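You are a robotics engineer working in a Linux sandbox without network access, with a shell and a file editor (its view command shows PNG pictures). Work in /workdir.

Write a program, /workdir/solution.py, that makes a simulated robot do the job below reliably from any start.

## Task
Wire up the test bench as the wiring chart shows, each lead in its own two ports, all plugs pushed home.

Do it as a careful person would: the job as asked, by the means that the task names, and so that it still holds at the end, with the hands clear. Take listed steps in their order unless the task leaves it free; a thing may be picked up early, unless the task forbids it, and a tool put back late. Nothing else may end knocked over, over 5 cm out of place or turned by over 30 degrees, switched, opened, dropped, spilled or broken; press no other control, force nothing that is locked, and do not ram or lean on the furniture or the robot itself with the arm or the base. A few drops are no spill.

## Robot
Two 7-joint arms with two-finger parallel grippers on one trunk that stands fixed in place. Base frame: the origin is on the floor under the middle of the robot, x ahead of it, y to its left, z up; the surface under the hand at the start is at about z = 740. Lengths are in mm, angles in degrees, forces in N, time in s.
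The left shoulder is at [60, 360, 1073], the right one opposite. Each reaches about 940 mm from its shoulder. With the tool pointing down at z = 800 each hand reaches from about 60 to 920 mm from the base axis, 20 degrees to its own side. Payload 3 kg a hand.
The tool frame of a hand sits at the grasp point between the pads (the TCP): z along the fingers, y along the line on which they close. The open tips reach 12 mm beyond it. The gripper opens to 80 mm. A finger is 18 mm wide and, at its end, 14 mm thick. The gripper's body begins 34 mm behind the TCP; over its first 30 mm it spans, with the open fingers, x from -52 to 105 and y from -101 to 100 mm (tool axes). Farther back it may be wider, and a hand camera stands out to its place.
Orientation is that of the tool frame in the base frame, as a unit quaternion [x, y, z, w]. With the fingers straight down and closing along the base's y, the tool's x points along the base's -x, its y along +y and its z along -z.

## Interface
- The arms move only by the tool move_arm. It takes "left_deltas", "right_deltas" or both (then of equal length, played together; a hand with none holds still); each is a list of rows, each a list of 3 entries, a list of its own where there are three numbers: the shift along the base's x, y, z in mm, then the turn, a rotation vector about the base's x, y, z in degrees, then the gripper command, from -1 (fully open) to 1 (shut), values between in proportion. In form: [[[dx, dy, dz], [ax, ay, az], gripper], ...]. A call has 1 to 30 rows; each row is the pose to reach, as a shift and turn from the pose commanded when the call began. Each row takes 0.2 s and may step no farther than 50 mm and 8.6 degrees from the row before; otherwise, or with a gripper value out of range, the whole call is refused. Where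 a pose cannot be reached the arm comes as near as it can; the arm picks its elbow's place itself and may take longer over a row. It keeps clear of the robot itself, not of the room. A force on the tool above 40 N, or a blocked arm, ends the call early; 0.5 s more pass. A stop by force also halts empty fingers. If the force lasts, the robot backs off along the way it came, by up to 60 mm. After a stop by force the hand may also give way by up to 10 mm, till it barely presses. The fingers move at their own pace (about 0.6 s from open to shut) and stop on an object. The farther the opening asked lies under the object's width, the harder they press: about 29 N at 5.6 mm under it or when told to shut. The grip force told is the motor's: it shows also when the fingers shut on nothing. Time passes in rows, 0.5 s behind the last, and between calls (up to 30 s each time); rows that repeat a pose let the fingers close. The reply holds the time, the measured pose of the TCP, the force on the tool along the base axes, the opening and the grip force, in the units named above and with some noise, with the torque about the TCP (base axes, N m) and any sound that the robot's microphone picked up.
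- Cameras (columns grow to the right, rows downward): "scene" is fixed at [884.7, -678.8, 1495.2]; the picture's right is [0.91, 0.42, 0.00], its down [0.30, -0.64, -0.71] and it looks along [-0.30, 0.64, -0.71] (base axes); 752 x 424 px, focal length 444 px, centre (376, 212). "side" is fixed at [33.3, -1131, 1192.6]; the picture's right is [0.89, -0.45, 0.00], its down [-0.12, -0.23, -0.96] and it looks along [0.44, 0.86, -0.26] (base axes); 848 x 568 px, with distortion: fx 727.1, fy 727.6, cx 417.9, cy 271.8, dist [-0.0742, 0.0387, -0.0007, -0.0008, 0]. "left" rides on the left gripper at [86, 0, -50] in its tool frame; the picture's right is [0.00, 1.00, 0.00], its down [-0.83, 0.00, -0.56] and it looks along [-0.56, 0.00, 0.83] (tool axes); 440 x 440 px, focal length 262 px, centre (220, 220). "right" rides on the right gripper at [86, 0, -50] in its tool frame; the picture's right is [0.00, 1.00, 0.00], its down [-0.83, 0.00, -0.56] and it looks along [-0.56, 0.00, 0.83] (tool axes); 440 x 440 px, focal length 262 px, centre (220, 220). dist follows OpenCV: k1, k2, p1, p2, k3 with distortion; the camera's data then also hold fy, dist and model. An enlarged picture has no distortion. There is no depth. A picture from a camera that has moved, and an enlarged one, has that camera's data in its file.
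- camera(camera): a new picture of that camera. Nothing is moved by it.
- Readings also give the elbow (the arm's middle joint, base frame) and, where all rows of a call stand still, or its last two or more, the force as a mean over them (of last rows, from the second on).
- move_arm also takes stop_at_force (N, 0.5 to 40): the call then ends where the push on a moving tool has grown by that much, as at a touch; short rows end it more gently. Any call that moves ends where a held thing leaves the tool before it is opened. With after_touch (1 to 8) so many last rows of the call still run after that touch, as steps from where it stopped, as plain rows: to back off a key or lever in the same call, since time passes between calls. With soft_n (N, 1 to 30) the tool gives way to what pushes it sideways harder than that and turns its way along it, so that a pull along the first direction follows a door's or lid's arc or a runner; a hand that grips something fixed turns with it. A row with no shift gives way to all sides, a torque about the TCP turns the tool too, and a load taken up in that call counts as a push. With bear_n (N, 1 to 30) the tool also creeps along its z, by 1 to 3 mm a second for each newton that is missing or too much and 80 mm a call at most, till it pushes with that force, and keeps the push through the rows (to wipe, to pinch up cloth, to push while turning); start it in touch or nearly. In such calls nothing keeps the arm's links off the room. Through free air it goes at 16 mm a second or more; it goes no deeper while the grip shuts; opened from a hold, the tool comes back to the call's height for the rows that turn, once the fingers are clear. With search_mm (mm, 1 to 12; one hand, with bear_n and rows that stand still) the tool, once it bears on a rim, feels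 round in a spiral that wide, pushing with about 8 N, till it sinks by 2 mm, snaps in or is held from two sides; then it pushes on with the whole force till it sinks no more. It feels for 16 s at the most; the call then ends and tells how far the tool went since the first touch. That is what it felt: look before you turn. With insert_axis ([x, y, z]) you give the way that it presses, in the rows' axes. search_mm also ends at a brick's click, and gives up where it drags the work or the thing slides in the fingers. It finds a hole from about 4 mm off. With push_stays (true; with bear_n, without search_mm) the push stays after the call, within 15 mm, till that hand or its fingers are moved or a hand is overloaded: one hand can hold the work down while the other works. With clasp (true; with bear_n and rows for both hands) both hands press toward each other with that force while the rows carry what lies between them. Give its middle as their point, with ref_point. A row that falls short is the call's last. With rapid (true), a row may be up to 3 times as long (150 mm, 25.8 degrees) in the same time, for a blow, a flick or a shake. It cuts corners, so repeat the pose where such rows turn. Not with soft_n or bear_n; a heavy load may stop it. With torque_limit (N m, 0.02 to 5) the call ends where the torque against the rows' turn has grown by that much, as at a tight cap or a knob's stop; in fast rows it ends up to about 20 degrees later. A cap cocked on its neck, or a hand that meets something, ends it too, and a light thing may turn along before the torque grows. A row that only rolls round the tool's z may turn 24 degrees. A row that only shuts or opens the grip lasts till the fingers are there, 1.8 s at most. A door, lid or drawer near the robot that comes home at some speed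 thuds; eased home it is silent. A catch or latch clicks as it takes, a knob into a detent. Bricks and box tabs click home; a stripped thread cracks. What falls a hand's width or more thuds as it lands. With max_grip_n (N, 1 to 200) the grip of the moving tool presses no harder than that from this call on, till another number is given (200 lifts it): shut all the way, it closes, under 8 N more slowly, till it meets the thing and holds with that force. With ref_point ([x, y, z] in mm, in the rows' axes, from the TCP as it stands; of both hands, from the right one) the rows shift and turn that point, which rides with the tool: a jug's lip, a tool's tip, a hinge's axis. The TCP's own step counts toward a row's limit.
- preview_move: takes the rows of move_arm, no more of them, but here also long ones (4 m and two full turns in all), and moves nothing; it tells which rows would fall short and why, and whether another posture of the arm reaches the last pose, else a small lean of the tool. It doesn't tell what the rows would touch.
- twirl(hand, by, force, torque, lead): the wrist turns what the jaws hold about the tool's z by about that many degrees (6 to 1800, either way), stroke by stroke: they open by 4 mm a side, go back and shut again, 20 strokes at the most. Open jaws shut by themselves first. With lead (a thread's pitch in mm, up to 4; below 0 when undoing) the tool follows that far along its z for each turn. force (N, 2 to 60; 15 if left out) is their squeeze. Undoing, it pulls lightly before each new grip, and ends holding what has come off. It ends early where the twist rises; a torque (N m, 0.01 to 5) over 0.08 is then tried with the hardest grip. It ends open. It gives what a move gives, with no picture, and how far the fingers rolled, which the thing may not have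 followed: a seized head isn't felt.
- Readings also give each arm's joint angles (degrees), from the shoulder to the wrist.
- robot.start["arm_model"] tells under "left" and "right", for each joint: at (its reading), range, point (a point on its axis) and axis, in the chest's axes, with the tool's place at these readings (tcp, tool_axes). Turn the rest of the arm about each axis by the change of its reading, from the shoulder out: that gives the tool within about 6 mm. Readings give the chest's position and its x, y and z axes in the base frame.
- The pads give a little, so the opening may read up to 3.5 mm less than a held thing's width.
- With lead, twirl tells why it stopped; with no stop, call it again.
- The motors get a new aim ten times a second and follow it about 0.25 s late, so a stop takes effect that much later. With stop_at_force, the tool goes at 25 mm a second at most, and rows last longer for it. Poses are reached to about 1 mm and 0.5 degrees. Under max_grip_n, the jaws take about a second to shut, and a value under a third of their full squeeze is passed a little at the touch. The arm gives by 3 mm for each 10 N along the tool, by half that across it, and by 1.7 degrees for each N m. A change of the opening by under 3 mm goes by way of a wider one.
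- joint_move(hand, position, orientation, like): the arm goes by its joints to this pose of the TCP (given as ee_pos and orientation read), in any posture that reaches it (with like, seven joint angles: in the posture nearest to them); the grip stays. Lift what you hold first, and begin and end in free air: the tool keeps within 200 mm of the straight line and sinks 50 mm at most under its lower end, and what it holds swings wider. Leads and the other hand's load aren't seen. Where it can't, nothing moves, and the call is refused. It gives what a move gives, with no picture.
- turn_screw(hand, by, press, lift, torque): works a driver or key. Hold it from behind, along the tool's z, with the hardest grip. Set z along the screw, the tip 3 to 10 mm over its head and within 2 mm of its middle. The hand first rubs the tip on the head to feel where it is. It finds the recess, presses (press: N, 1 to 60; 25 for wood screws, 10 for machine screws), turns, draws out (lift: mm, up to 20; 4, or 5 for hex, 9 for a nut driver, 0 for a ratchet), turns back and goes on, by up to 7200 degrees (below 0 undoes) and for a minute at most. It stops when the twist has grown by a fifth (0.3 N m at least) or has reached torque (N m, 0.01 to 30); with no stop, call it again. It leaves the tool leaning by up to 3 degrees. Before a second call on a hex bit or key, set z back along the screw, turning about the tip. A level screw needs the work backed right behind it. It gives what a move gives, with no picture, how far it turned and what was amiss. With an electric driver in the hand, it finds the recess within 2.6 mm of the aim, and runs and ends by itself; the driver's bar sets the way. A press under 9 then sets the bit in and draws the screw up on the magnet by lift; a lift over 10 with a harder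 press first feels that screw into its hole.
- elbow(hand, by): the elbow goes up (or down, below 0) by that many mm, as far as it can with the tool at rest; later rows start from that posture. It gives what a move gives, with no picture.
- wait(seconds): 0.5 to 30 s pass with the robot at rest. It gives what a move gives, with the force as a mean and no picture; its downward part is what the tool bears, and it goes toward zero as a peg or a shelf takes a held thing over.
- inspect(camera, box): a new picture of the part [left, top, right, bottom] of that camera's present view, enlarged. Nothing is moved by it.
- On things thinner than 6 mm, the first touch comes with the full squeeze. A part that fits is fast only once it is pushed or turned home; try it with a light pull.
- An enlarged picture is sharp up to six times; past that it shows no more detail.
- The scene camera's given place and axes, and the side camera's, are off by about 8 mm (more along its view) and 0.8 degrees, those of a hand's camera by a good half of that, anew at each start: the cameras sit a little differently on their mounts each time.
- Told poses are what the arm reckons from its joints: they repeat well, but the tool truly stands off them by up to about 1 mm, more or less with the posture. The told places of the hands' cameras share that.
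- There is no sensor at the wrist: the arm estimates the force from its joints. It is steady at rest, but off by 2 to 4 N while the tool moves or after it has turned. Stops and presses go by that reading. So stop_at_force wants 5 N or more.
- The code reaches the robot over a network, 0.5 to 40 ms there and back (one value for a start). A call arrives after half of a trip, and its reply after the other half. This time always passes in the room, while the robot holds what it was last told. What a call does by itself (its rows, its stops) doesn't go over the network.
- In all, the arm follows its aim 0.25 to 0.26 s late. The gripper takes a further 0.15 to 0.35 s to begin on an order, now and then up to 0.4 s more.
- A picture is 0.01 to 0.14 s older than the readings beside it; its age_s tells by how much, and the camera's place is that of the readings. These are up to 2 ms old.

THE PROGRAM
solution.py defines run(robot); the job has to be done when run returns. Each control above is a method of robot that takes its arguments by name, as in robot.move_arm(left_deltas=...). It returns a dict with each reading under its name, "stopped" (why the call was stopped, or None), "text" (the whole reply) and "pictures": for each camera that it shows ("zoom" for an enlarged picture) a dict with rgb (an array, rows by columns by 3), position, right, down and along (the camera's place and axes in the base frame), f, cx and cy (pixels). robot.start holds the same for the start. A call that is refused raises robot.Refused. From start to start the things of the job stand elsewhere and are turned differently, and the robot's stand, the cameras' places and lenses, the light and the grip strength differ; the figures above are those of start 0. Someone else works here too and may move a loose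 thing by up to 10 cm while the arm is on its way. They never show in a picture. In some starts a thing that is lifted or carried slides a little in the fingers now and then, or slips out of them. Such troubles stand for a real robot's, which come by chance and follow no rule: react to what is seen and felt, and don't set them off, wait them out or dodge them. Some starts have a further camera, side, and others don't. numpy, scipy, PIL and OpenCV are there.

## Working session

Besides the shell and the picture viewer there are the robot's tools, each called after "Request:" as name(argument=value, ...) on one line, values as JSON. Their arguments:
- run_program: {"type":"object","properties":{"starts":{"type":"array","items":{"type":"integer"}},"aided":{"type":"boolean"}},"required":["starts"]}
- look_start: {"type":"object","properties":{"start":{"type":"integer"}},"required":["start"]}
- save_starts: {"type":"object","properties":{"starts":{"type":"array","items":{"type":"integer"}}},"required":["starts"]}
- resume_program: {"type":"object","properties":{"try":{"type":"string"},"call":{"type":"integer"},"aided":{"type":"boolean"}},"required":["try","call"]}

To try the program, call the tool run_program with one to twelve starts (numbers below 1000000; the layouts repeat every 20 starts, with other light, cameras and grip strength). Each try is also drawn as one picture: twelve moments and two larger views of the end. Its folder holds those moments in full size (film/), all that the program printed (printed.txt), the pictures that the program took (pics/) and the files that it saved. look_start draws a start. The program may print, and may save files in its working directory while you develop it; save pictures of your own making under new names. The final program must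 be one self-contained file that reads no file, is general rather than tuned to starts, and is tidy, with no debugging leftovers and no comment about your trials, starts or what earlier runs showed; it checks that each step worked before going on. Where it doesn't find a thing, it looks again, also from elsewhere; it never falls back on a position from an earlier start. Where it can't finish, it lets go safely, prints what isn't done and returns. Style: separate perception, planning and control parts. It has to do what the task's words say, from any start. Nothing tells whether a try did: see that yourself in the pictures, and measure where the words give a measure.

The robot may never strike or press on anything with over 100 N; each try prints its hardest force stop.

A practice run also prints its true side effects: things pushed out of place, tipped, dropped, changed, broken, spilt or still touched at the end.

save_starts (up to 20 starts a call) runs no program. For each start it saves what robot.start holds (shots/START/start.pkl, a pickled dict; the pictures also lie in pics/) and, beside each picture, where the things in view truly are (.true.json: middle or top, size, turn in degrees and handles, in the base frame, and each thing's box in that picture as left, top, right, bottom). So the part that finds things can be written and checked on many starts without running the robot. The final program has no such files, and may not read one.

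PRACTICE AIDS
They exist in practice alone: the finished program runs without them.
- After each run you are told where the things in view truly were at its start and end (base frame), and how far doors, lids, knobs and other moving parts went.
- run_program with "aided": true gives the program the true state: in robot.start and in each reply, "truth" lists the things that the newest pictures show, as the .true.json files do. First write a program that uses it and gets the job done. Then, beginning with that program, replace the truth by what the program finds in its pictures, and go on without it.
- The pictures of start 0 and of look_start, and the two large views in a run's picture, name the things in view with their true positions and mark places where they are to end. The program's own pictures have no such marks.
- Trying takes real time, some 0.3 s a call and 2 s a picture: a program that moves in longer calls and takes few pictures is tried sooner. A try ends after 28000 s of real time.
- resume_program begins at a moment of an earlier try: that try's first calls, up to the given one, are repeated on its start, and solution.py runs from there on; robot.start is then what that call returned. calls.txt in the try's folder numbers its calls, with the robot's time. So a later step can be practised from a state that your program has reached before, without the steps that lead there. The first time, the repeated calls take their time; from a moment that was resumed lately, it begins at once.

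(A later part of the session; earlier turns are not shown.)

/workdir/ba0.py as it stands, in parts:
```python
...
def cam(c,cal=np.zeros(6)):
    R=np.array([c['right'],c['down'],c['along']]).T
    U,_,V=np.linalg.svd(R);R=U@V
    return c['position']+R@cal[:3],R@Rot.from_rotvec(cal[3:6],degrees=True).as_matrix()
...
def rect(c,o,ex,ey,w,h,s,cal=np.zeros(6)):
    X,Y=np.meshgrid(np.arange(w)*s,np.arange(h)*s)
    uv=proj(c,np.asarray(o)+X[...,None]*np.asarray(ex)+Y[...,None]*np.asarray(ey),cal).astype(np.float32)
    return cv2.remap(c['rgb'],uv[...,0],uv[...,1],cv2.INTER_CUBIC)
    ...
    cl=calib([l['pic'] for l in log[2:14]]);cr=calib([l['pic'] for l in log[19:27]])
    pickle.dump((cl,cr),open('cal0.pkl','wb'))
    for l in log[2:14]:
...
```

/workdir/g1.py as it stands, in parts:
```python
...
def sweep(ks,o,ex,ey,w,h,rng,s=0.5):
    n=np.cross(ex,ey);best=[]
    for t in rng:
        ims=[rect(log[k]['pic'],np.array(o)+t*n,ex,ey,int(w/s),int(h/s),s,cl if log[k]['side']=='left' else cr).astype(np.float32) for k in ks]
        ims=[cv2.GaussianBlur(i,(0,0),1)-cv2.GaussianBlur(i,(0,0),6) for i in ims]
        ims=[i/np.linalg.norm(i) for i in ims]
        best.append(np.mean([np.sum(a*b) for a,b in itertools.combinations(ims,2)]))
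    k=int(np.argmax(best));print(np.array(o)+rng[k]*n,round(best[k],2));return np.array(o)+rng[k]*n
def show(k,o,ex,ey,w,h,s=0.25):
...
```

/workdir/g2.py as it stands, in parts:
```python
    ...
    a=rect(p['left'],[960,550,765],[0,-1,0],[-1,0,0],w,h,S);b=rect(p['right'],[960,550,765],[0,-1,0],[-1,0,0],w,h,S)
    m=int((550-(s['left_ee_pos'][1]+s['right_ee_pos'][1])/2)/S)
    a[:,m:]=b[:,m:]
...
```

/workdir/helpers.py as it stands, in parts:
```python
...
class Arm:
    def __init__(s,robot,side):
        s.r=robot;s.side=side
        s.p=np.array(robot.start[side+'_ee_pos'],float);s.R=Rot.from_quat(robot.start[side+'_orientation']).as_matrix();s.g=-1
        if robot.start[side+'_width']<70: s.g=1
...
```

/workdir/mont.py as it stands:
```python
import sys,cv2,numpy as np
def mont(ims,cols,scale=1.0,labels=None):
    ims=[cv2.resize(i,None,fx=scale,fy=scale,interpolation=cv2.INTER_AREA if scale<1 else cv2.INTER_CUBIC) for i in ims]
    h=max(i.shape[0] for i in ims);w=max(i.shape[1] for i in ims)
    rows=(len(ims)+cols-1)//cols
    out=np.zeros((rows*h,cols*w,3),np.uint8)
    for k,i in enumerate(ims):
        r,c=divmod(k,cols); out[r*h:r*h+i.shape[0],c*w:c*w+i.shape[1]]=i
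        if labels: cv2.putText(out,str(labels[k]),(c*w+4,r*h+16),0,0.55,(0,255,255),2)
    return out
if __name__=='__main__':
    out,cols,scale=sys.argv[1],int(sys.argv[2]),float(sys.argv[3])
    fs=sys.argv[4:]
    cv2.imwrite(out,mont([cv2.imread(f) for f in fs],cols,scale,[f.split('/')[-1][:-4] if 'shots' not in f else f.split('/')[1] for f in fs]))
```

View /workdir/v/b.png

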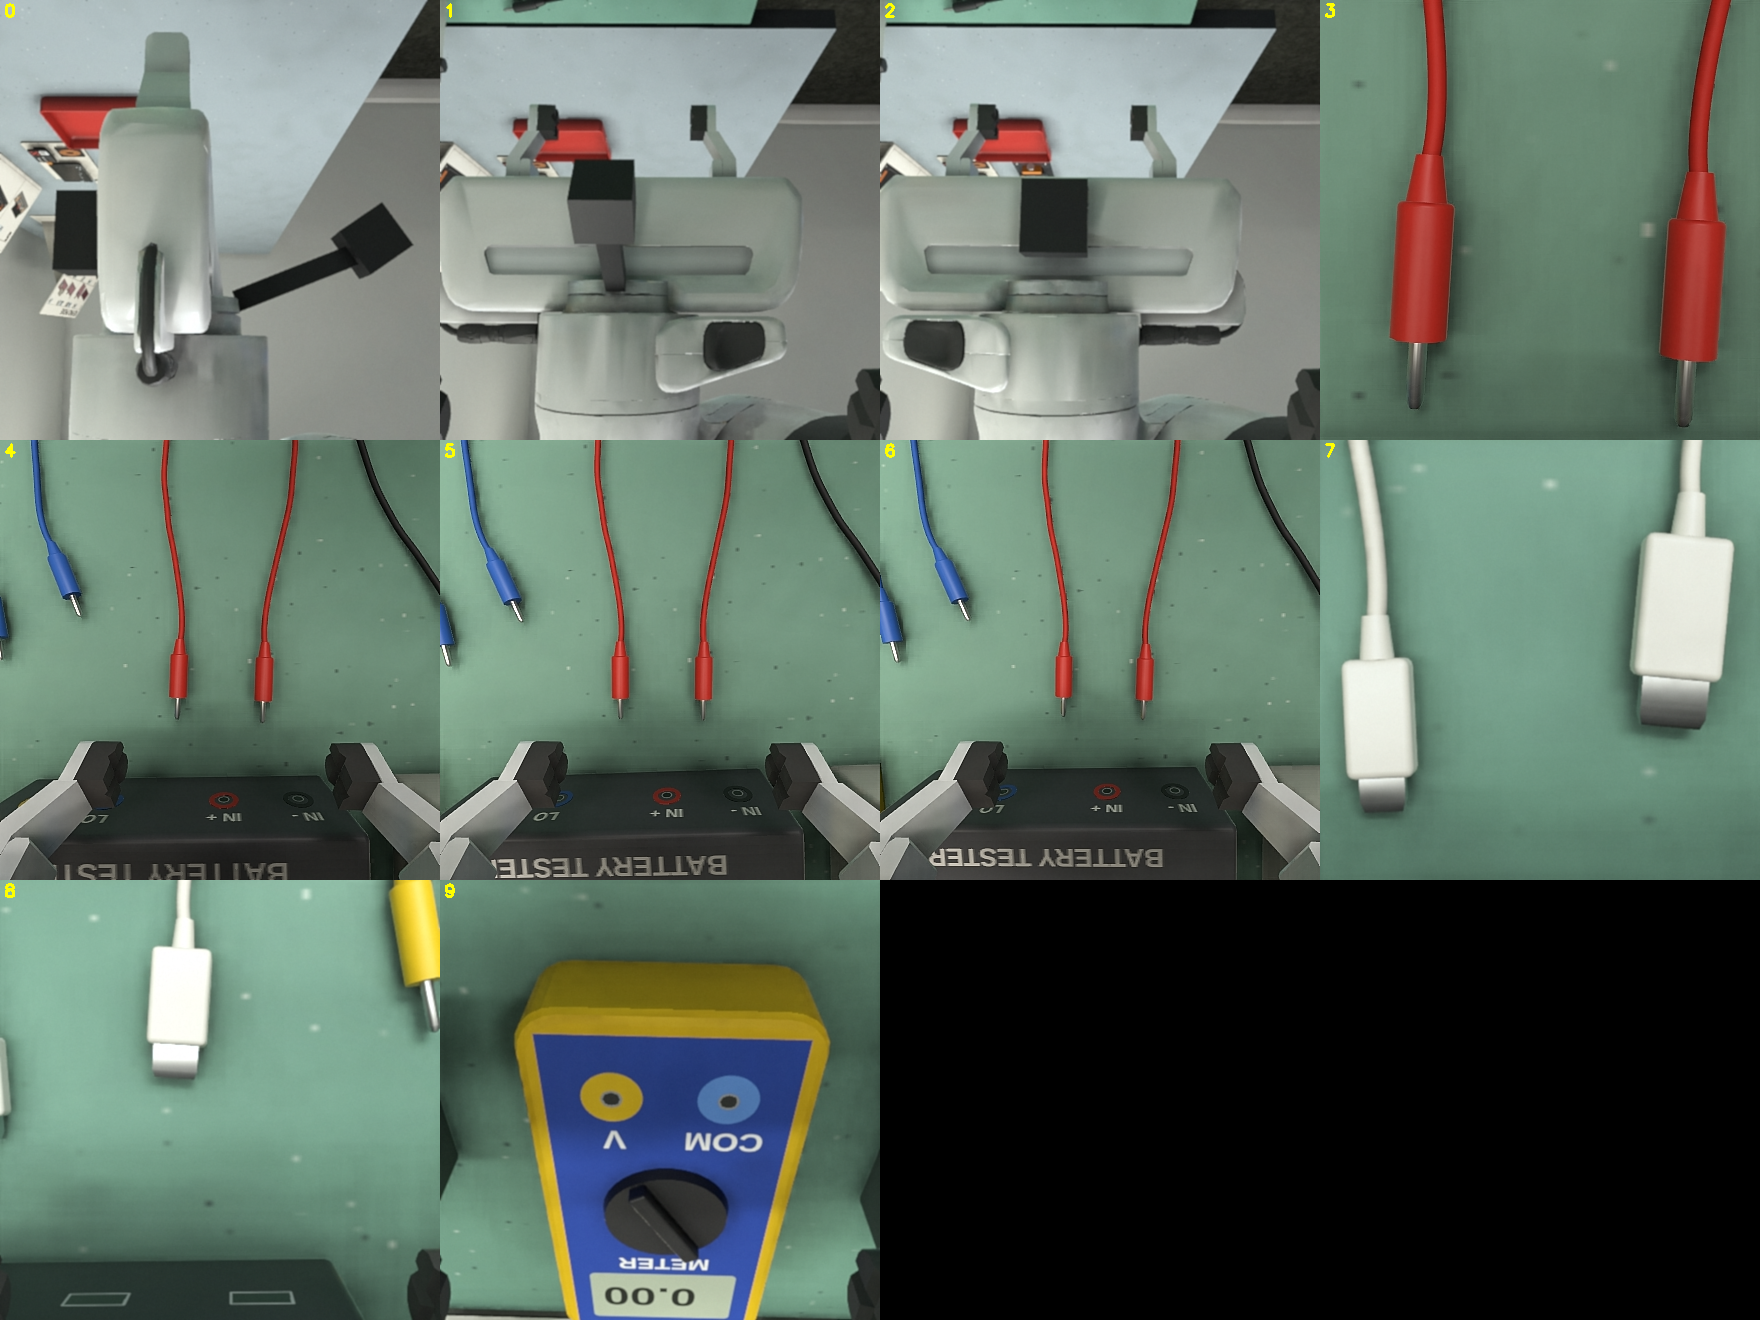

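```bash
cd /workdir; cat > g3.py <<'E'
from ba0 import *
from mont import mont
log=pickle.load(open('runs/005_start0/log.pkl','rb'));cl,cr=pickle.load(open('cal0.pkl','rb'))
def grid(im,s,o,labs):
    im=im[...,::-1].copy()
    h,w=im.shape[:2]
    ov=im.copy()
    for v in range(-1000,1000,10):
        t=int(round((v-o[0])/s*labs[0]))
        if 0<t<w: cv2.line(ov,(t,0),(t,h),(0,0,255),1);(v%20==0) and cv2.putText(im,str(v),(t-10,12),0,.4,(255,0,255))
        t=int(round((v-o[1])/s*labs[1]))
        if 0<t<h: cv2.line(ov,(0,t),(w,t),(0,0,255),1);(v%20==0) and cv2.putText(im,str(v),(2,t+4),0,.4,(255,0,255))
    return cv2.addWeighted(im,.8,ov,.2,0)
ims=[]
st=log[0]['st'];R=Rot.from_quat(st['left_orientation']).as_matrix();p=np.array(st['left_ee_pos'])
s=.22
ims.append(grid(rect(log[0]['pic'],p+R@[-70,-14,-120],R[:,0],R[:,2],860,640,s,cr),s,(-70,-120),(1,1)))
st=log[2]['st'];R=Rot.from_quat(st['left_orientation']).as_matrix();p=np.array(st['left_ee_pos'])
ims.append(grid(rect(log[2]['pic'],p+R@[-52,-90,-120],R[:,1],R[:,2],860,640,s,cr),s,(-90,-120),(1,1)))
s=.1
ims.append(grid(rect(log[3]['pic'],[700,190,745.5],[0,-1,0],[-1,0,0],860,760,s,cl),s,(190,700),(-1,-1)))
ims.append(grid(rect(log[7]['pic'],[695,-155,747],[0,-1,0],[-1,0,0],860,760,s,cr),s,(-155,695),(-1,-1)))
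cv2.imwrite('v/a.png',mont(ims,2))
for l in log:
    st=l['st'];sd=l['side'];R=Rot.from_quat(st[sd+'_orientation']).as_matrix();p,Rc=cam(l['pic'])
    print(sd,(R.T@(p-st[sd+'_ee_pos'])).round(2),(R.T@Rc)[:,2].round(4))
E
python3 g3.py
```

```text
right [ 86.72   0.12 -50.02] [-0.5641 -0.0012  0.8257]
right [ 86.72   0.12 -50.02] [-0.564  -0.0012  0.8258]
right [ 8.672e+01  2.000e-02 -5.002e+01] [-0.564  -0.0012  0.8258]
left [ 86.14   1.14 -49.47] [-0.5635  0.0029  0.8261]
left [ 86.27   1.35 -49.24] [-0.5638  0.0015  0.8259]
left [ 86.     1.24 -49.76] [-0.5621  0.0012  0.8271]
left [ 86.65   1.23 -49.64] [-5.629e-01  4.000e-04  8.265e-01]
right [ 86.    -0.15 -49.97] [-5.621e-01  1.000e-04  8.271e-01]
right [ 8.594e+01 -7.000e-02 -4.998e+01] [-0.5624  0.0018  0.8269]
right [ 86.49   0.2  -49.94] [-0.5621  0.0017  0.8271]
```

View /workdir/v/a.png

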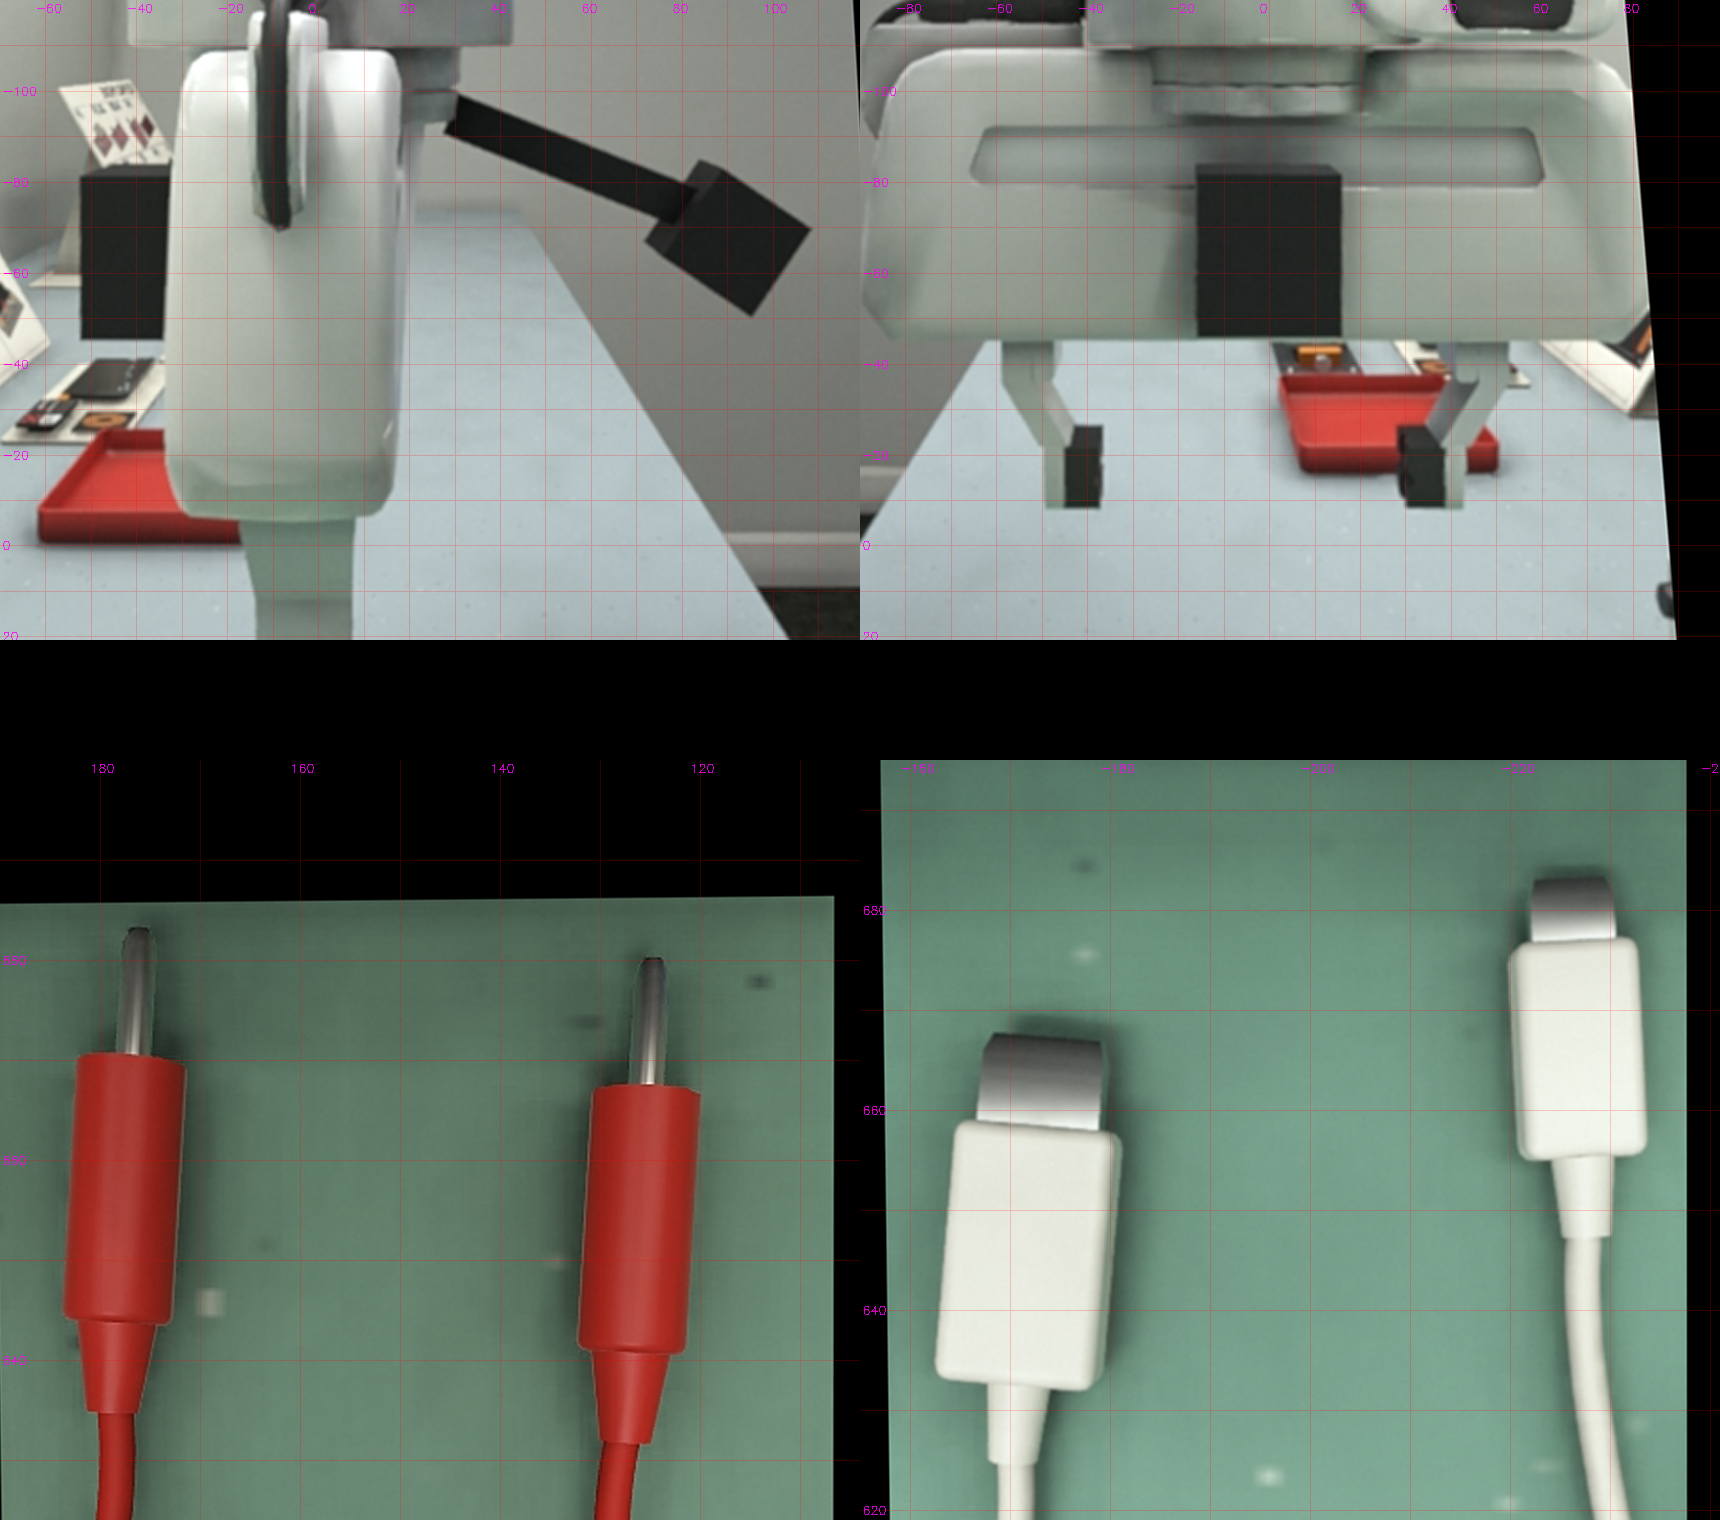

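```bash
cd /workdir; cat > helpers.py <<'E'
import numpy as np, pickle, cv2
from scipy.spatial.transform import Rotation as Rot
def Rdown(yaw=0,pitch=0,flip=False):
    R=np.array([[-1,0,0],[0,1,0],[0,0,-1.]])
    if flip: R=R@Rot.from_euler('z',180,degrees=True).as_matrix()
    return Rot.from_euler('z',yaw,degrees=True).as_matrix()@Rot.from_euler('y',-pitch,degrees=True).as_matrix()@R
LOG=[]
class Arm:
    def __init__(s,robot,side):
        s.r=robot;s.side=side;s.upd(robot.start);s.g=-1 if s.w>70 else 1
    def upd(s,o):
        s.o=o;s.p=np.array(o[s.side+'_ee_pos'],float);s.R=Rot.from_quat(o[s.side+'_orientation']).as_matrix();s.w=o[s.side+'_width'];s.F=np.array(o[s.side+'_wrist_force'])
        return o
    def say(s,tag):
        ex=[l for l in s.o['text'].split('\n') if not l.startswith(('left_','right_','chest','time_s','left joints','right joints'))]
        print(tag,'t',s.o['time_s'],s.p,'F',s.F,'T',s.o[s.side+'_ft_torque'],'w',s.w,s.o[s.side+'_finger_force'],ex)
    def rows(s,rows,**kw):
        return s.upd(s.r.move_arm(**{s.side+'_deltas':[[list(map(float,a)),list(map(float,b)),float(g)] for a,b,g in rows]},**kw))
    def go(s,p=None,R=None,w=None,step=40,astep=8,hold=0,**kw):
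        p=s.p if p is None else np.array(p,float);R=s.R if R is None else R
        if w is not None:s.g=1-w/40
        while True:
            rv=Rot.from_matrix(R@s.R.T).as_rotvec(degrees=True);d=p-s.p
            n=max(1,int(np.ceil(max(np.linalg.norm(d)/step,np.linalg.norm(rv)/astep))))
            m=min(30-hold,n)
            rows=[[d*(i+1)/n,rv*(i+1)/n,s.g] for i in range(m)]
            o=s.rows(rows+[rows[-1]]*hold,**kw)
            if o['stopped'] and not kw or 'short' in o['text']: s.say('STOP')
            if o['stopped'] or m==n: return o
    def grip(s,w,**kw):
        s.g=1-w/40;return s.rows([[[0,0,0],[0,0,0],s.g]],**kw)
    def snap(s,box=None,cam=None):
        cam=cam or s.side
        o=s.r.camera(camera=cam) if box is None else s.r.inspect(camera=cam,box=box)
        LOG.append(dict(side=cam,pic=list(o['pictures'].values())[0],st={k:v for k,v in s.o.items() if k not in('pictures','truth')},truth=o.get('truth')))
        pickle.dump(LOG,open('log.pkl','wb'))
        return o
def dirv(yaw): return np.array([np.cos(np.radians(yaw)),np.sin(np.radians(yaw)),0])
E
cat helpers.py > solution.py; cat >> solution.py <<'E'
def run(robot):
    L=Arm(robot,'left');Rr=Arm(robot,'right')
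    def job(a,c,yaw,back,front,h,port,wopen):
        # c: plug centre; back: grasp point behind centre; front: tip ahead of centre
        g=np.array([c[0],c[1],0])-back*dirv(yaw)
        a.go(g+[0,0,830],Rdown(yaw),w=wopen);a.go(g+[0,0,760],Rdown(yaw));a.say('above')
        a.go(g+[0,0,745],Rdown(yaw),step=2,stop_at_force=6);a.say('touch')
        zt=a.p[2]
        a.go(a.p+[0,0,1.2]);a.say('up');a.snap([110,200,330,420])
        a.grip(0);a.say('grip');dz=a.p[2]-740-h
        a.go(a.p+[0,0,30]);a.say('lift');a.snap([110,200,330,420])
        P=np.array(port)+[-(back+front)-8,0,dz]
        a.go(P+[-20,0,0],Rdown());a.go(P,Rdown());a.go(P,Rdown());a.say('pre');a.snap([110,200,330,420])
        a.rows([[[0,0,0],[0,0,0],1]]*3,bear_n=15,search_mm=4,insert_axis=[1,0,0]);a.say('search');a.snap([110,200,330,420])
        a.upd(robot.wait(seconds=0.5));a.say('wait')
        a.go(a.p+[-4,0,0],step=1,stop_at_force=6);a.say('pull')
        a.grip(wopen-6);a.go(a.p+[0,0,50]);a.snap([110,110,330,330])
    job(L,(660,175),-3,1,24.3,5.5,(717.7,149,768),30)
    job(L,(618,10),9,1,24.3,5.5,(717.7,89+2,768+1.5),30)
    L.go([500,300,950],Rdown())
    job(Rr,(645,-172),-5,1,21.5,4,(717.7,-153,768),34)
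    job(Rr,(665,-228),3,1,18,3.3,(717.7,-321,768),30)
    Rr.go([500,-300,1000],Rdown())
E
cat > showlog.py <<'E'
import sys,pickle,cv2
from mont import mont
log=pickle.load(open(sys.argv[1]+'/log.pkl','rb'))
cols=int(sys.argv[2]) if len(sys.argv)>2 else 4;sc=float(sys.argv[3]) if len(sys.argv)>3 else 1
ks=[int(x) for x in sys.argv[4:]] or range(len(log))
cv2.imwrite('v/b.png',mont([cv2.resize(log[k]['pic']['rgb'],(440,440*log[k]['pic']['rgb'].shape[0]//log[k]['pic']['rgb'].shape[1]),interpolation=cv2.INTER_AREA)[::(1 if log[k]['side'] in('scene','side') else -1),::(1 if log[k]['side'] in('scene','side') else -1),::-1] for k in ks],cols,sc,list(ks)))
E
```

```text
(no output)
```

Request:
run_program(starts=[0], aided=true)

```text
start 0: the program ran to its end; ended at 80 s after 78 calls; force stops 1, the hardest at 40 N; side effects: none; picture: runs/006_start0/film.png
truly, at the start (base frame, mm): black lead middle [535.0, 288.0, 743.0]; black plug middle [640.0, 349.0, 745.0], turned -72.0 degrees; black plug middle [656.0, 299.0, 745.0], turned -72.0 degrees; red lead middle [540.0, 157.0, 743.0]; red plug middle [660.0, 175.0, 745.0], turned -93.0 degrees; red plug middle [657.0, 124.0, 745.0], turned -93.0 degrees; blue lead middle [492.0, 3.0, 743.0]; blue plug middle [594.0, 55.0, 745.0], turned -69.0 degrees; blue plug middle [618.0, 10.0, 745.0], turned -81.0 degrees; yellow lead middle [513.0, -115.0, 744.0]; yellow plug middle [622.0, -60.0, 745.0], turned -65.0 degrees; yellow plug middle [632.0, -107.0, 745.0], turned -81.0 degrees; white lead middle [540.0, -204.0, 743.0]; white plug middle [645.0, -172.0, 744.0], turned -95.0 degrees; white plug middle [665.0, -228.0, 743.0], turned -87.0 degrees; green lead middle [496.0, -209.0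, 742.0]
truly, at the end (base frame, mm): black lead middle [535.0, 288.0, 743.0]; black plug middle [640.0, 349.0, 745.0], turned -72.0 degrees; black plug middle [656.0, 299.0, 745.0], turned -72.0 degrees; red lead middle [568.0, 152.0, 748.0]; red plug middle [707.0, 150.0, 770.0], turned -90.0 degrees; red plug middle [658.0, 123.0, 746.0], turned -90.0 degrees; blue lead middle [556.0, 52.0, 749.0]; blue plug middle [607.0, 66.0, 746.0], turned -108.0 degrees; blue plug middle [707.0, 90.0, 770.0], turned -90.0 degrees; yellow lead middle [515.0, -120.0, 744.0]; yellow plug middle [622.0, -60.0, 746.0], turned -68.0 degrees; yellow plug middle [632.0, -107.0, 746.0], turned -74.0 degrees; white lead middle [594.0, -224.0, 754.0]; white plug middle [705.0, -152.0, 769.0], turned -90.0 degrees; white plug middle [703.0, -320.0, 769.0], turned -90.0 degrees; green lead middle [498.0, -224.0, 743.0]
6 -0.5] T [-0.29, 0.02, -0.02] w 15.2 29.2 ['stops so far: 1, the hardest at 40 N']
pre t 50.7 [ 686.5 -153.4  778.2] F [-0.9  0.9 -0.9] T [-0.11, -0.06, 0.08] w 15.0 28.9 ['stops so far: 1, the hardest at 40 N']
search t 54.8 [ 704.9 -152.5  778.8] F [-1.4  1.2  0.7] T [-0.33, 0.05, -0.09] w 15.0 28.4 ['the right tool went since the first touch: [6.5, 0.2, 0.9]', 'heard: snap', 'stops so far: 1, the hardest at 40 N', 'stopped in row 3 (right hand): it sank and bears again, or is held from two sides; the commanded pose is now the measured one']
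wait t 55.8 [ 704.9 -152.5  778.8] F [-0.7  1.6  0.1] T [-0.32, 0.08, -0.1] w 15.0 29.5 ['stops so far: 1, the hardest at 40 N']
pull t 57.1 [ 704.8 -152.5  778.8] F [-1.2  0.4  0. ] T [-0.04, -0.18, 0.09] w 15.0 28.7 ['stops so far: 1, the hardest at 40 N', "stopped in row 4 (right hand): the force on the tool changed by as much as was asked; the commanded pose now lies on the row's line, as far along as the tool got"]
above t 61.7 [ 664.9 -228.5  759.9] F [-1.3 -0.3  0.7] T [0.12, -0.18, 0.01] w 30.0 0.0 ['stops so far: 1, the hardest at 40 N']
touch t 63.5 [ 664.  -227.8  752.6] F [ 0.8 -0.6  0.4] T [0.0, 0.01, 0.1] w 30.0 0.1 ['stops so far: 1, the hardest at 40 N', "stopped in row 7 (right hand): the force on the tool changed by as much as was asked; the commanded pose now lies on the row's line, as far along as the tool got"]
up t 64.3 [ 664.4 -227.8  753.5] F [-0.3 -0.5 -0.7] T [0.03, 0.05, 0.02] w 30.0 0.1 ['stops so far: 1, the hardest at 40 N']
grip t 65.4 [ 664.4 -227.9  753.5] F [-0.5  1.3 -0.3] T [-0.15, -0.01, 0.09] w 11.2 28.4 ['stops so far: 1, the hardest at 40 N']
lift t 66.2 [ 663.1 -228.1  783.9] F [-1.  -1.8 -3.1] T [0.21, -0.07, -0.07] w 11.2 28.9 ['stops so far: 1, the hardest at 40 N']
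pre t 68.8 [ 691.7 -321.2  778.2] F [ 0.3  0.5 -0.3] T [-0.02, 0.12, 0.02] w 11.2 29.4 ['stops so far: 1, the hardest at 40 N']
search t 72.9 [ 706.7 -319.5  778.8] F [-2.8  0.9  0.5] T [0.0, -0.02, 0.02] w 11.2 29.4 ['the right tool went since the first touch: [5.9, 1.6, 0.3]', 'heard: snap', 'stops so far: 1, the hardest at 40 N', 'stopped in row 3 (right hand): it sank and bears again, or is held from two sides; the commanded pose is now the measured one']
wait t 73.9 [ 706.7 -319.5  778.8] F [-2.   0.6  0.5] T [-0.07, 0.0, 0.01] w 11.2 29.0 ['stops so far: 1, the hardest at 40 N']
pull t 75.2 [ 703.2 -319.7  778.8] F [ 1.4 -0.2  0.5] T [0.19, -0.02, 0.0] w 11.2 28.9 ['stops so far: 1, the hardest at 40 N']
```

```bash
cd /workdir; sed -e 's/; the commanded pose.*//' -e "s/'stops so far[^']*'//" runs/006_start0/printed.txt | cut -c1-260 | head -32; python3 showlog.py runs/006_start0 5 0.8
```

```text
above t 3.1 [659.4 174.4 760.5] F [0.2 0.6 1.8] T [-0.13, 0.05, -0.05] w 30.4 0.1 []
touch t 4.6 [659.1 175.  752.9] F [-0.2 -0.5  0.9] T [0.07, -0.02, 0.11] w 30.4 0.0 [, 'stopped in row 5 (left hand): the force on the tool passed its limit at 40 N (the readings are from after the stop)
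up t 5.3 [659.  174.9 754.1] F [0.  0.4 0. ] T [-0.09, 0.07, 0.15] w 30.4 0.1 []
grip t 6.4 [659.  174.9 754.1] F [ 0.4 -0.8  0. ] T [-0.02, 0.04, 0.19] w 9.7 28.7 []
lift t 7.1 [659.1 174.9 783.8] F [ 0.8 -1.3 -2.8] T [0.33, 0.07, 0.12] w 9.7 29.1 []
pre t 9.3 [684.9 149.8 776.4] F [-0.3 -0.1 -1.9] T [0.08, -0.05, -0.17] w 9.7 29.3 []
search t 15.6 [706.5 150.1 778.3] F [-1.3 -1.1 -1.7] T [0.07, 0.04, 0.12] w 9.7 28.6 ['the left tool went since the first touch: [13.5, 0.5, 1.9]', 'heard: snap', , 'stopped in row 3 (left hand): it sank and bears again, or is held from two sides
wait t 16.6 [706.5 150.1 778.3] F [-1.  -1.  -2.2] T [0.07, -0.02, 0.11] w 9.7 29.5 []
pull t 17.9 [706.5 150.1 778.3] F [ 1.3 -0.4  0.2] T [0.01, 0.08, -0.03] w 9.7 29.0 [, "stopped in row 4 (left hand): the force on the tool changed by as much as was asked
above t 22.2 [617.2   9.1 760.8] F [4.  0.  1.9] T [0.12, 0.51, 0.1] w 29.6 0.1 []
touch t 23.9 [616.9   9.4 753.1] F [-1.7 -0.5  0. ] T [0.07, -0.33, -0.04] w 29.6 0.0 [, "stopped in row 6 (left hand): the force on the tool changed by as much as was asked
up t 24.6 [616.7   9.4 754.3] F [-1.6  0.1 -1.3] T [0.03, -0.33, -0.16] w 29.6 0.1 []
grip t 25.7 [616.7   9.4 754.3] F [-2.6  0.9 -0.4] T [-0.12, -0.34, -0.21] w 9.7 29.0 []
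lift t 26.4 [615.9   9.9 783.6] F [-1.4 -0.6 -0.7] T [0.12, -0.27, -0.13] w 9.7 28.5 []
pre t 29.1 [684.5  91.8 778. ] F [-2.7  0.1 -0.5] T [-0.03, -0.5, -0.14] w 9.7 29.1 []
search t 34.2 [705.7  90.  778.7] F [-4.7 -1.2  0.7] T [0.03, -0.69, 0.01] w 9.7 28.7 ['the left tool went since the first touch: [6.2, 0.0, 0.4]', 'heard: snap', , 'stopped in row 3 (left hand): it sank and bears again, or is held from two sides
wait t 35.3 [705.7  90.  778.7] F [-4.3 -0.8  0.3] T [-0.02, -0.72, -0.01] w 9.7 28.9 []
pull t 36.5 [705.7  90.  778.7] F [ 0.3  0.6 -0.2] T [-0.1, 0.03, 0.03] w 9.7 28.6 [, "stopped in row 3 (left hand): the force on the tool changed by as much as was asked
above t 44.3 [ 643.7 -171.7  760.4] F [ 1.4 -0.6 -0.7] T [0.16, 0.12, 0.03] w 33.4 0.0 []
touch t 46.2 [ 644.4 -172.4  752.5] F [-0.6  3.5  0.6] T [-0.35, -0.02, 0.09] w 33.4 0.1 [, "stopped in row 7 (right hand): the force on the tool changed by as much as was asked
up t 46.9 [ 644.7 -172.2  753.8] F [-1.4  3.4 -1.4] T [-0.25, -0.15, 0.05] w 33.4 0.0 []
grip t 47.8 [ 644.7 -172.2  753.7] F [-1.9  1.8 -0.6] T [-0.11, -0.12, 0.02] w 15.2 29.9 []
lift t 48.5 [ 644.1 -172.5  783.4] F [-0.5  2.6 -0.5] T [-0.29, 0.02, -0.02] w 15.2 29.2 []
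pre t 50.7 [ 686.5 -153.4  778.2] F [-0.9  0.9 -0.9] T [-0.11, -0.06, 0.08] w 15.0 28.9 []
search t 54.8 [ 704.9 -152.5  778.8] F [-1.4  1.2  0.7] T [-0.33, 0.05, -0.09] w 15.0 28.4 ['the right tool went since the first touch: [6.5, 0.2, 0.9]', 'heard: snap', , 'stopped in row 3 (right hand): it sank and bears again, or is held from two sides
wait t 55.8 [ 704.9 -152.5  778.8] F [-0.7  1.6  0.1] T [-0.32, 0.08, -0.1] w 15.0 29.5 []
pull t 57.1 [ 704.8 -152.5  778.8] F [-1.2  0.4  0. ] T [-0.04, -0.18, 0.09] w 15.0 28.7 [, "stopped in row 4 (right hand): the force on the tool changed by as much as was asked
above t 61.7 [ 664.9 -228.5  759.9] F [-1.3 -0.3  0.7] T [0.12, -0.18, 0.01] w 30.0 0.0 []
touch t 63.5 [ 664.  -227.8  752.6] F [ 0.8 -0.6  0.4] T [0.0, 0.01, 0.1] w 30.0 0.1 [, "stopped in row 7 (right hand): the force on the tool changed by as much as was asked
up t 64.3 [ 664.4 -227.8  753.5] F [-0.3 -0.5 -0.7] T [0.03, 0.05, 0.02] w 30.0 0.1 []
grip t 65.4 [ 664.4 -227.9  753.5] F [-0.5  1.3 -0.3] T [-0.15, -0.01, 0.09] w 11.2 28.4 []
lift t 66.2 [ 663.1 -228.1  783.9] F [-1.  -1.8 -3.1] T [0.21, -0.07, -0.07] w 11.2 28.9 []
```

View /workdir/v/b.png

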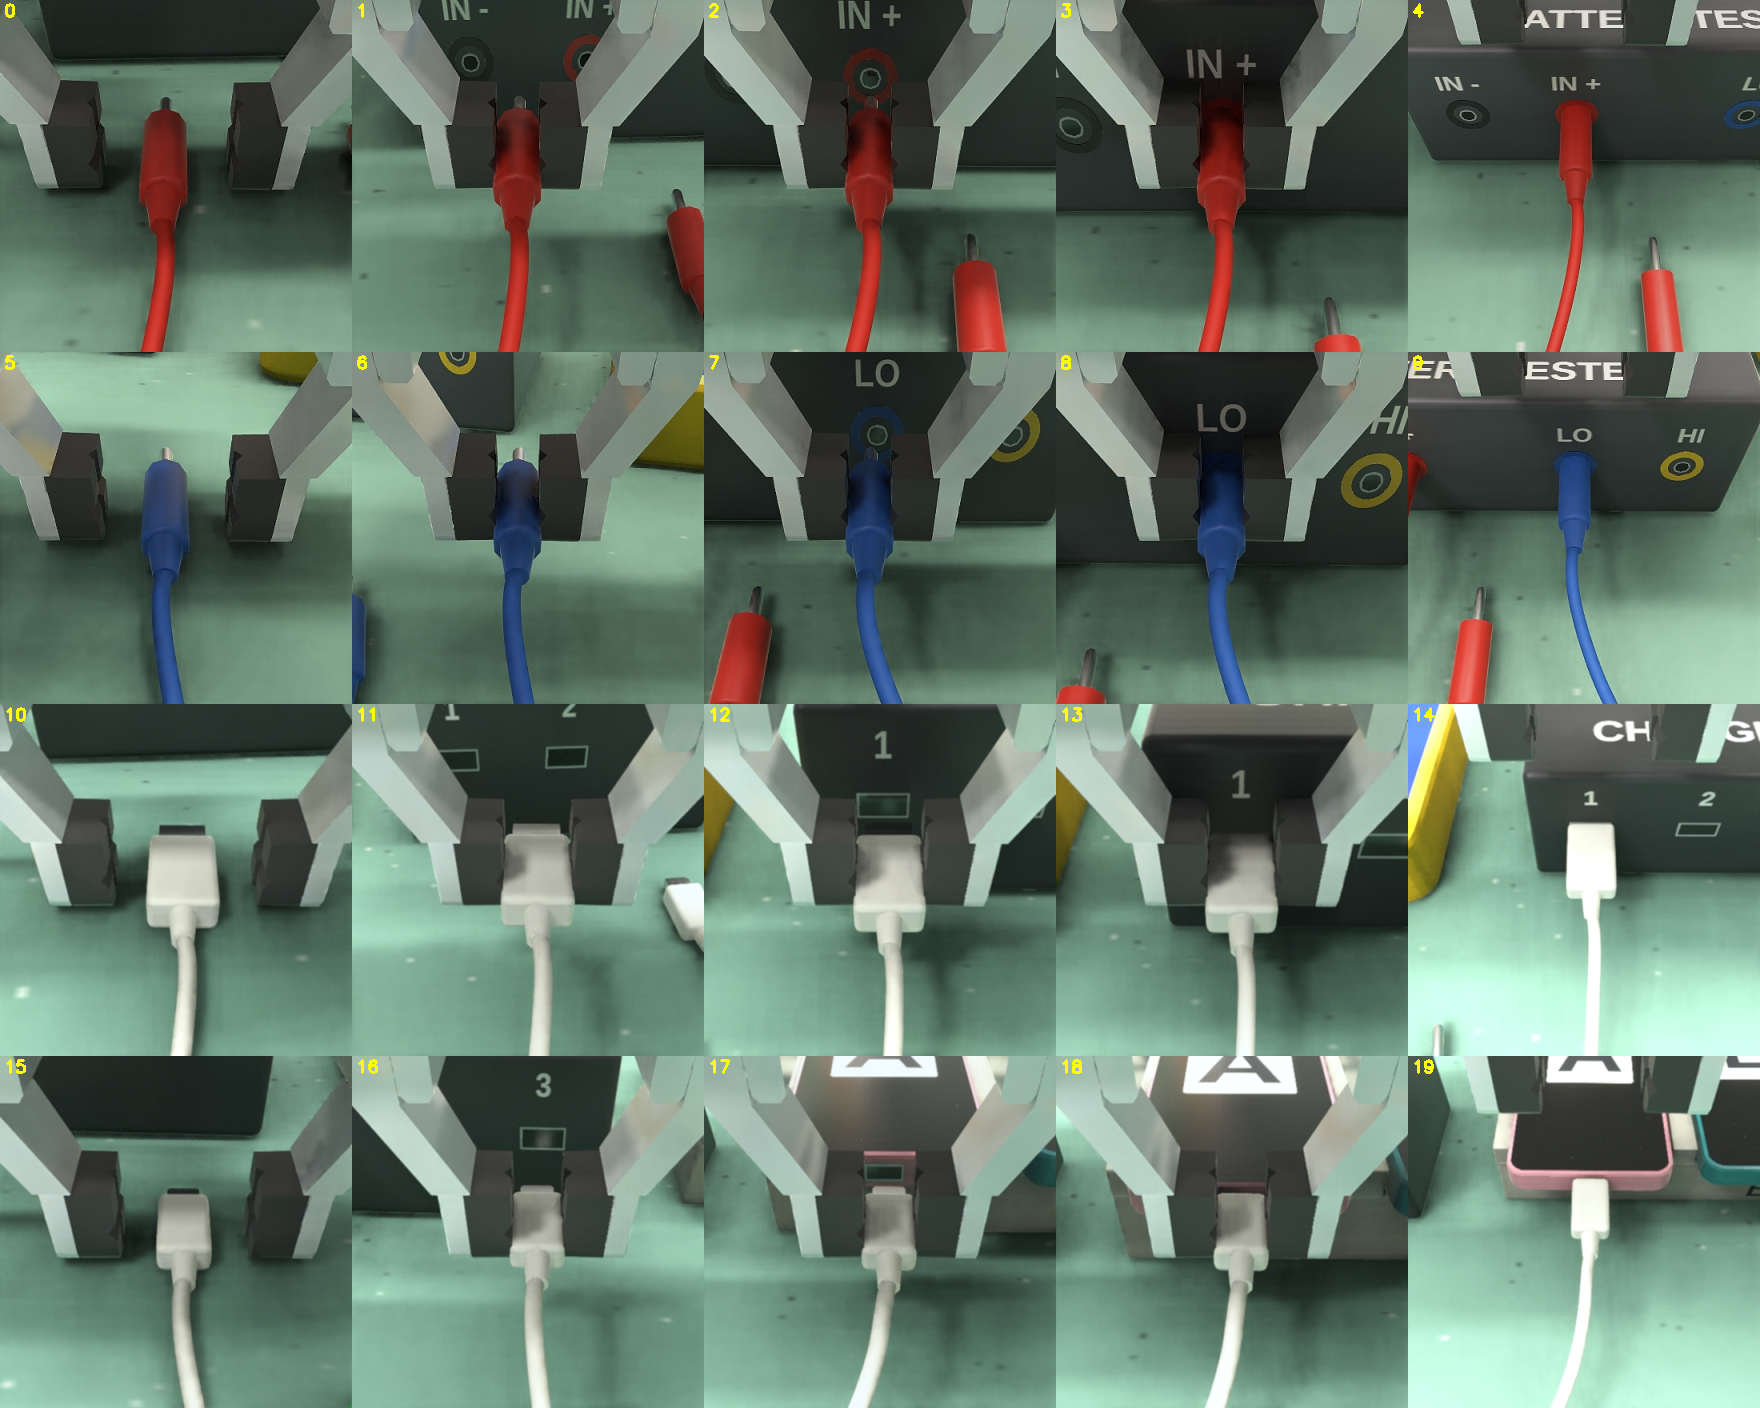

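```bash
cd /workdir; cat > g4.py <<'E'
from g1 import *
import json
ex=np.array([0,-1.,0]);ey=np.array([-1.,0,0])
m=sweep([10,11,13],[790,-15,770],ex,ey,50,70,np.arange(-20,20,.25))
m=sweep([21,22,19],[790,-15,770],ex,ey,50,70,np.arange(-20,20,.25))
t=sweep([6,7,9,13],[740,180,795],ex,ey,120,20,np.arange(-20,20,.25))
c=sweep([22,20,21],[760,-150,795],ex,ey,80,30,np.arange(-20,20,.25))
p=sweep([26,24,25],[810,-290,775],ex,ey,130,80,np.arange(-20,20,.25))
cv2.imwrite('v/a.png',mont([show(14,[717.7,380,900],ex,[0,0,-1.],250,170,.33),show(5,[880,400,870],ex,ey,250,180,.33),show(9,[880,250,796],ex,ey,250,180,.33),show(22,[880,20,m[2]],ex,ey,280,180,.33),show(26,[880,-240,p[2]],ex,ey,280,180,.33),show(22,[880,-30,c[2]],ex,ey,280,180,.33)],2))
for i in range(20):
    d=json.load(open(f'shots/{i}/pics/000_scene.true.json'))['things']
    pl=[t for t in d if 'plug' in t['name']]
    print(i,[t['foot_top_z'][0] for t in pl],[t['yaw']+90 for t in pl],set(t['tilt'] for t in pl),min(t['centre'][0] for t in pl),max(t['centre'][0] for t in pl))
E
python3 g4.py
```

```text
[790.  -15.  771.5] 0.73
[790.   -15.   773.25] 0.78
[740.   180.   797.25] 0.74
[ 760. -150.  795.] 0.85
[ 810.  -290.   774.5] 0.87
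0 [740.0, 740.0, 740.0, 740.0, 740.0, 740.0, 740.0, 739.0, 740.0, 740.0] [18.0, 18.0, -3.0, -3.0, 21.0, 9.0, 25.0, 9.0, -5.0, 3.0] {90} 594.0 665.0
1 [740.0, 740.0, 740.0, 740.0, 740.0, 740.0, 740.0, 739.0, 740.0, 740.0] [28.0, 28.0, -2.0, -2.0, 10.0, 10.0, 23.0, 23.0, 4.0, 8.0] {88, 89, 90} 612.0 712.0
2 [740.0, 740.0, 740.0, 740.0, 740.0, 740.0, 739.0, 740.0, 740.0, 740.0] [19.0, 19.0, 13.0, 13.0, 13.0, 12.0, 12.0, 10.0, 1.0, -1.0] {90} 472.0 586.0
3 [740.0, 740.0, 740.0, 740.0, 740.0, 740.0, 740.0, 739.0, 740.0, 740.0] [11.0, 11.0, 4.0, 4.0, 3.0, 0.0, -20.0, -27.0, -5.0, -5.0] {90} 614.0 688.0
4 [740.0, 740.0, 740.0, 740.0, 740.0, 740.0, 740.0, 740.0, 740.0, 740.0] [0.0, 0.0, 13.0, 13.0, 11.0, -3.0, 19.0, 9.0, -6.0, -6.0] {90} 650.0 729.0
5 [739.0, 740.0, 740.0, 739.0, 740.0, 740.0, 740.0, 739.0, 740.0, 740.0] [20.0, 21.0, -18.0, -17.0, -19.0, -21.0, 21.0, 22.0, 1.0, 1.0] {90} 566.0 672.0
6 [740.0, 740.0, 740.0, 740.0, 740.0, 740.0, 740.0, 740.0, 740.0, 740.0] [-3.0, -3.0, 0.0, 0.0, 10.0, 10.0, -2.0, -2.0, -7.0, -7.0] {90} 493.0 643.0
7 [740.0, 740.0, 740.0, 740.0, 740.0, 740.0, 739.0, 740.0, 740.0, 740.0] [31.0, 31.0, -5.0, -5.0, 6.0, 6.0, -15.0, -16.0, -4.0, -4.0] {90} 605.0 715.0
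8 [740.0, 739.0, 740.0, 740.0, 740.0, 740.0, 740.0, 740.0, 740.0, 740.0] [-4.0, -9.0, -11.0, -13.0, 17.0, 17.0, 37.0, 37.0, 6.0, 6.0] {90} 499.0 645.0
9 [740.0, 740.0, 740.0, 740.0, 740.0, 740.0, 740.0, 740.0, 740.0, 740.0] [-18.0, -18.0, -13.0, -13.0, 12.0, 12.0, 3.0, 8.0, -11.0, -14.0] {90} 488.0 593.0
10 [740.0, 740.0, 740.0, 740.0, 740.0, 740.0, 740.0, 740.0, 740.0, 740.0] [-37.0, -37.0, -32.0, -31.0, 17.0, 17.0, 23.0, 23.0, 28.0, 28.0] {90} 581.0 684.0
11 [740.0, 739.0, 740.0, 740.0, 740.0, 740.0, 739.0, 740.0, 740.0, 740.0] [12.0, 12.0, -22.0, -16.0, 3.0, 4.0, -30.0, -32.0, -9.0, -9.0] {88, 90} 577.0 692.0
12 [740.0, 740.0, 740.0, 740.0, 740.0, 740.0, 740.0, 740.0, 740.0, 740.0] [9.0, 9.0, -1.0, -1.0, 3.0, 3.0, -22.0, -22.0, 23.0, 22.0] {90} 490.0 592.0
13 [739.0, 740.0, 740.0, 740.0, 740.0, 739.0, 740.0, 740.0, 740.0, 740.0] [9.0, 8.0, -19.0, -18.0, 13.0, 14.0, -10.0, -10.0, 35.0, 35.0] {90} 470.0 576.0
14 [740.0, 739.0, 740.0, 740.0, 740.0, 739.0, 740.0, 740.0, 740.0, 740.0] [33.0, 38.0, 31.0, 31.0, 17.0, 16.0, -17.0, -17.0, -34.0, -34.0] {90} 461.0 595.0
15 [740.0, 740.0, 740.0, 739.0, 739.0, 740.0, 739.0, 740.0, 740.0, 740.0] [2.0, 2.0, 22.0, 22.0, 18.0, 16.0, -36.0, -28.0, -34.0, -34.0] {90} 597.0 672.0
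16 [740.0, 739.0, 739.0, 740.0, 740.0, 739.0, 740.0, 740.0, 740.0, 740.0] [-13.0, -12.0, -34.0, -34.0, 0.0, 2.0, -14.0, -14.0, 11.0, 18.0] {90} 549.0 664.0
17 [740.0, 740.0, 739.0, 740.0, 740.0, 740.0, 739.0, 739.0, 740.0, 740.0] [20.0, 21.0, -5.0, -8.0, 31.0, 32.0, 6.0, 6.0, -15.0, -13.0] {90} 547.0 647.0
18 [740.0, 740.0, 740.0, 740.0, 739.0, 739.0, 740.0, 740.0, 740.0, 740.0] [28.0, 28.0, 26.0, 29.0, -17.0, -26.0, 6.0, 6.0, -2.0, -2.0] {90} 453.0 570.0
19 [740.0, 740.0, 739.0, 740.0, 740.0, 740.0, 740.0, 740.0, 740.0, 740.0] [36.0, 36.0, -5.0, -5.0, -1.0, -1.0, 13.0, 13.0, -20.0, -20.0] {90} 467.0 596.0
```

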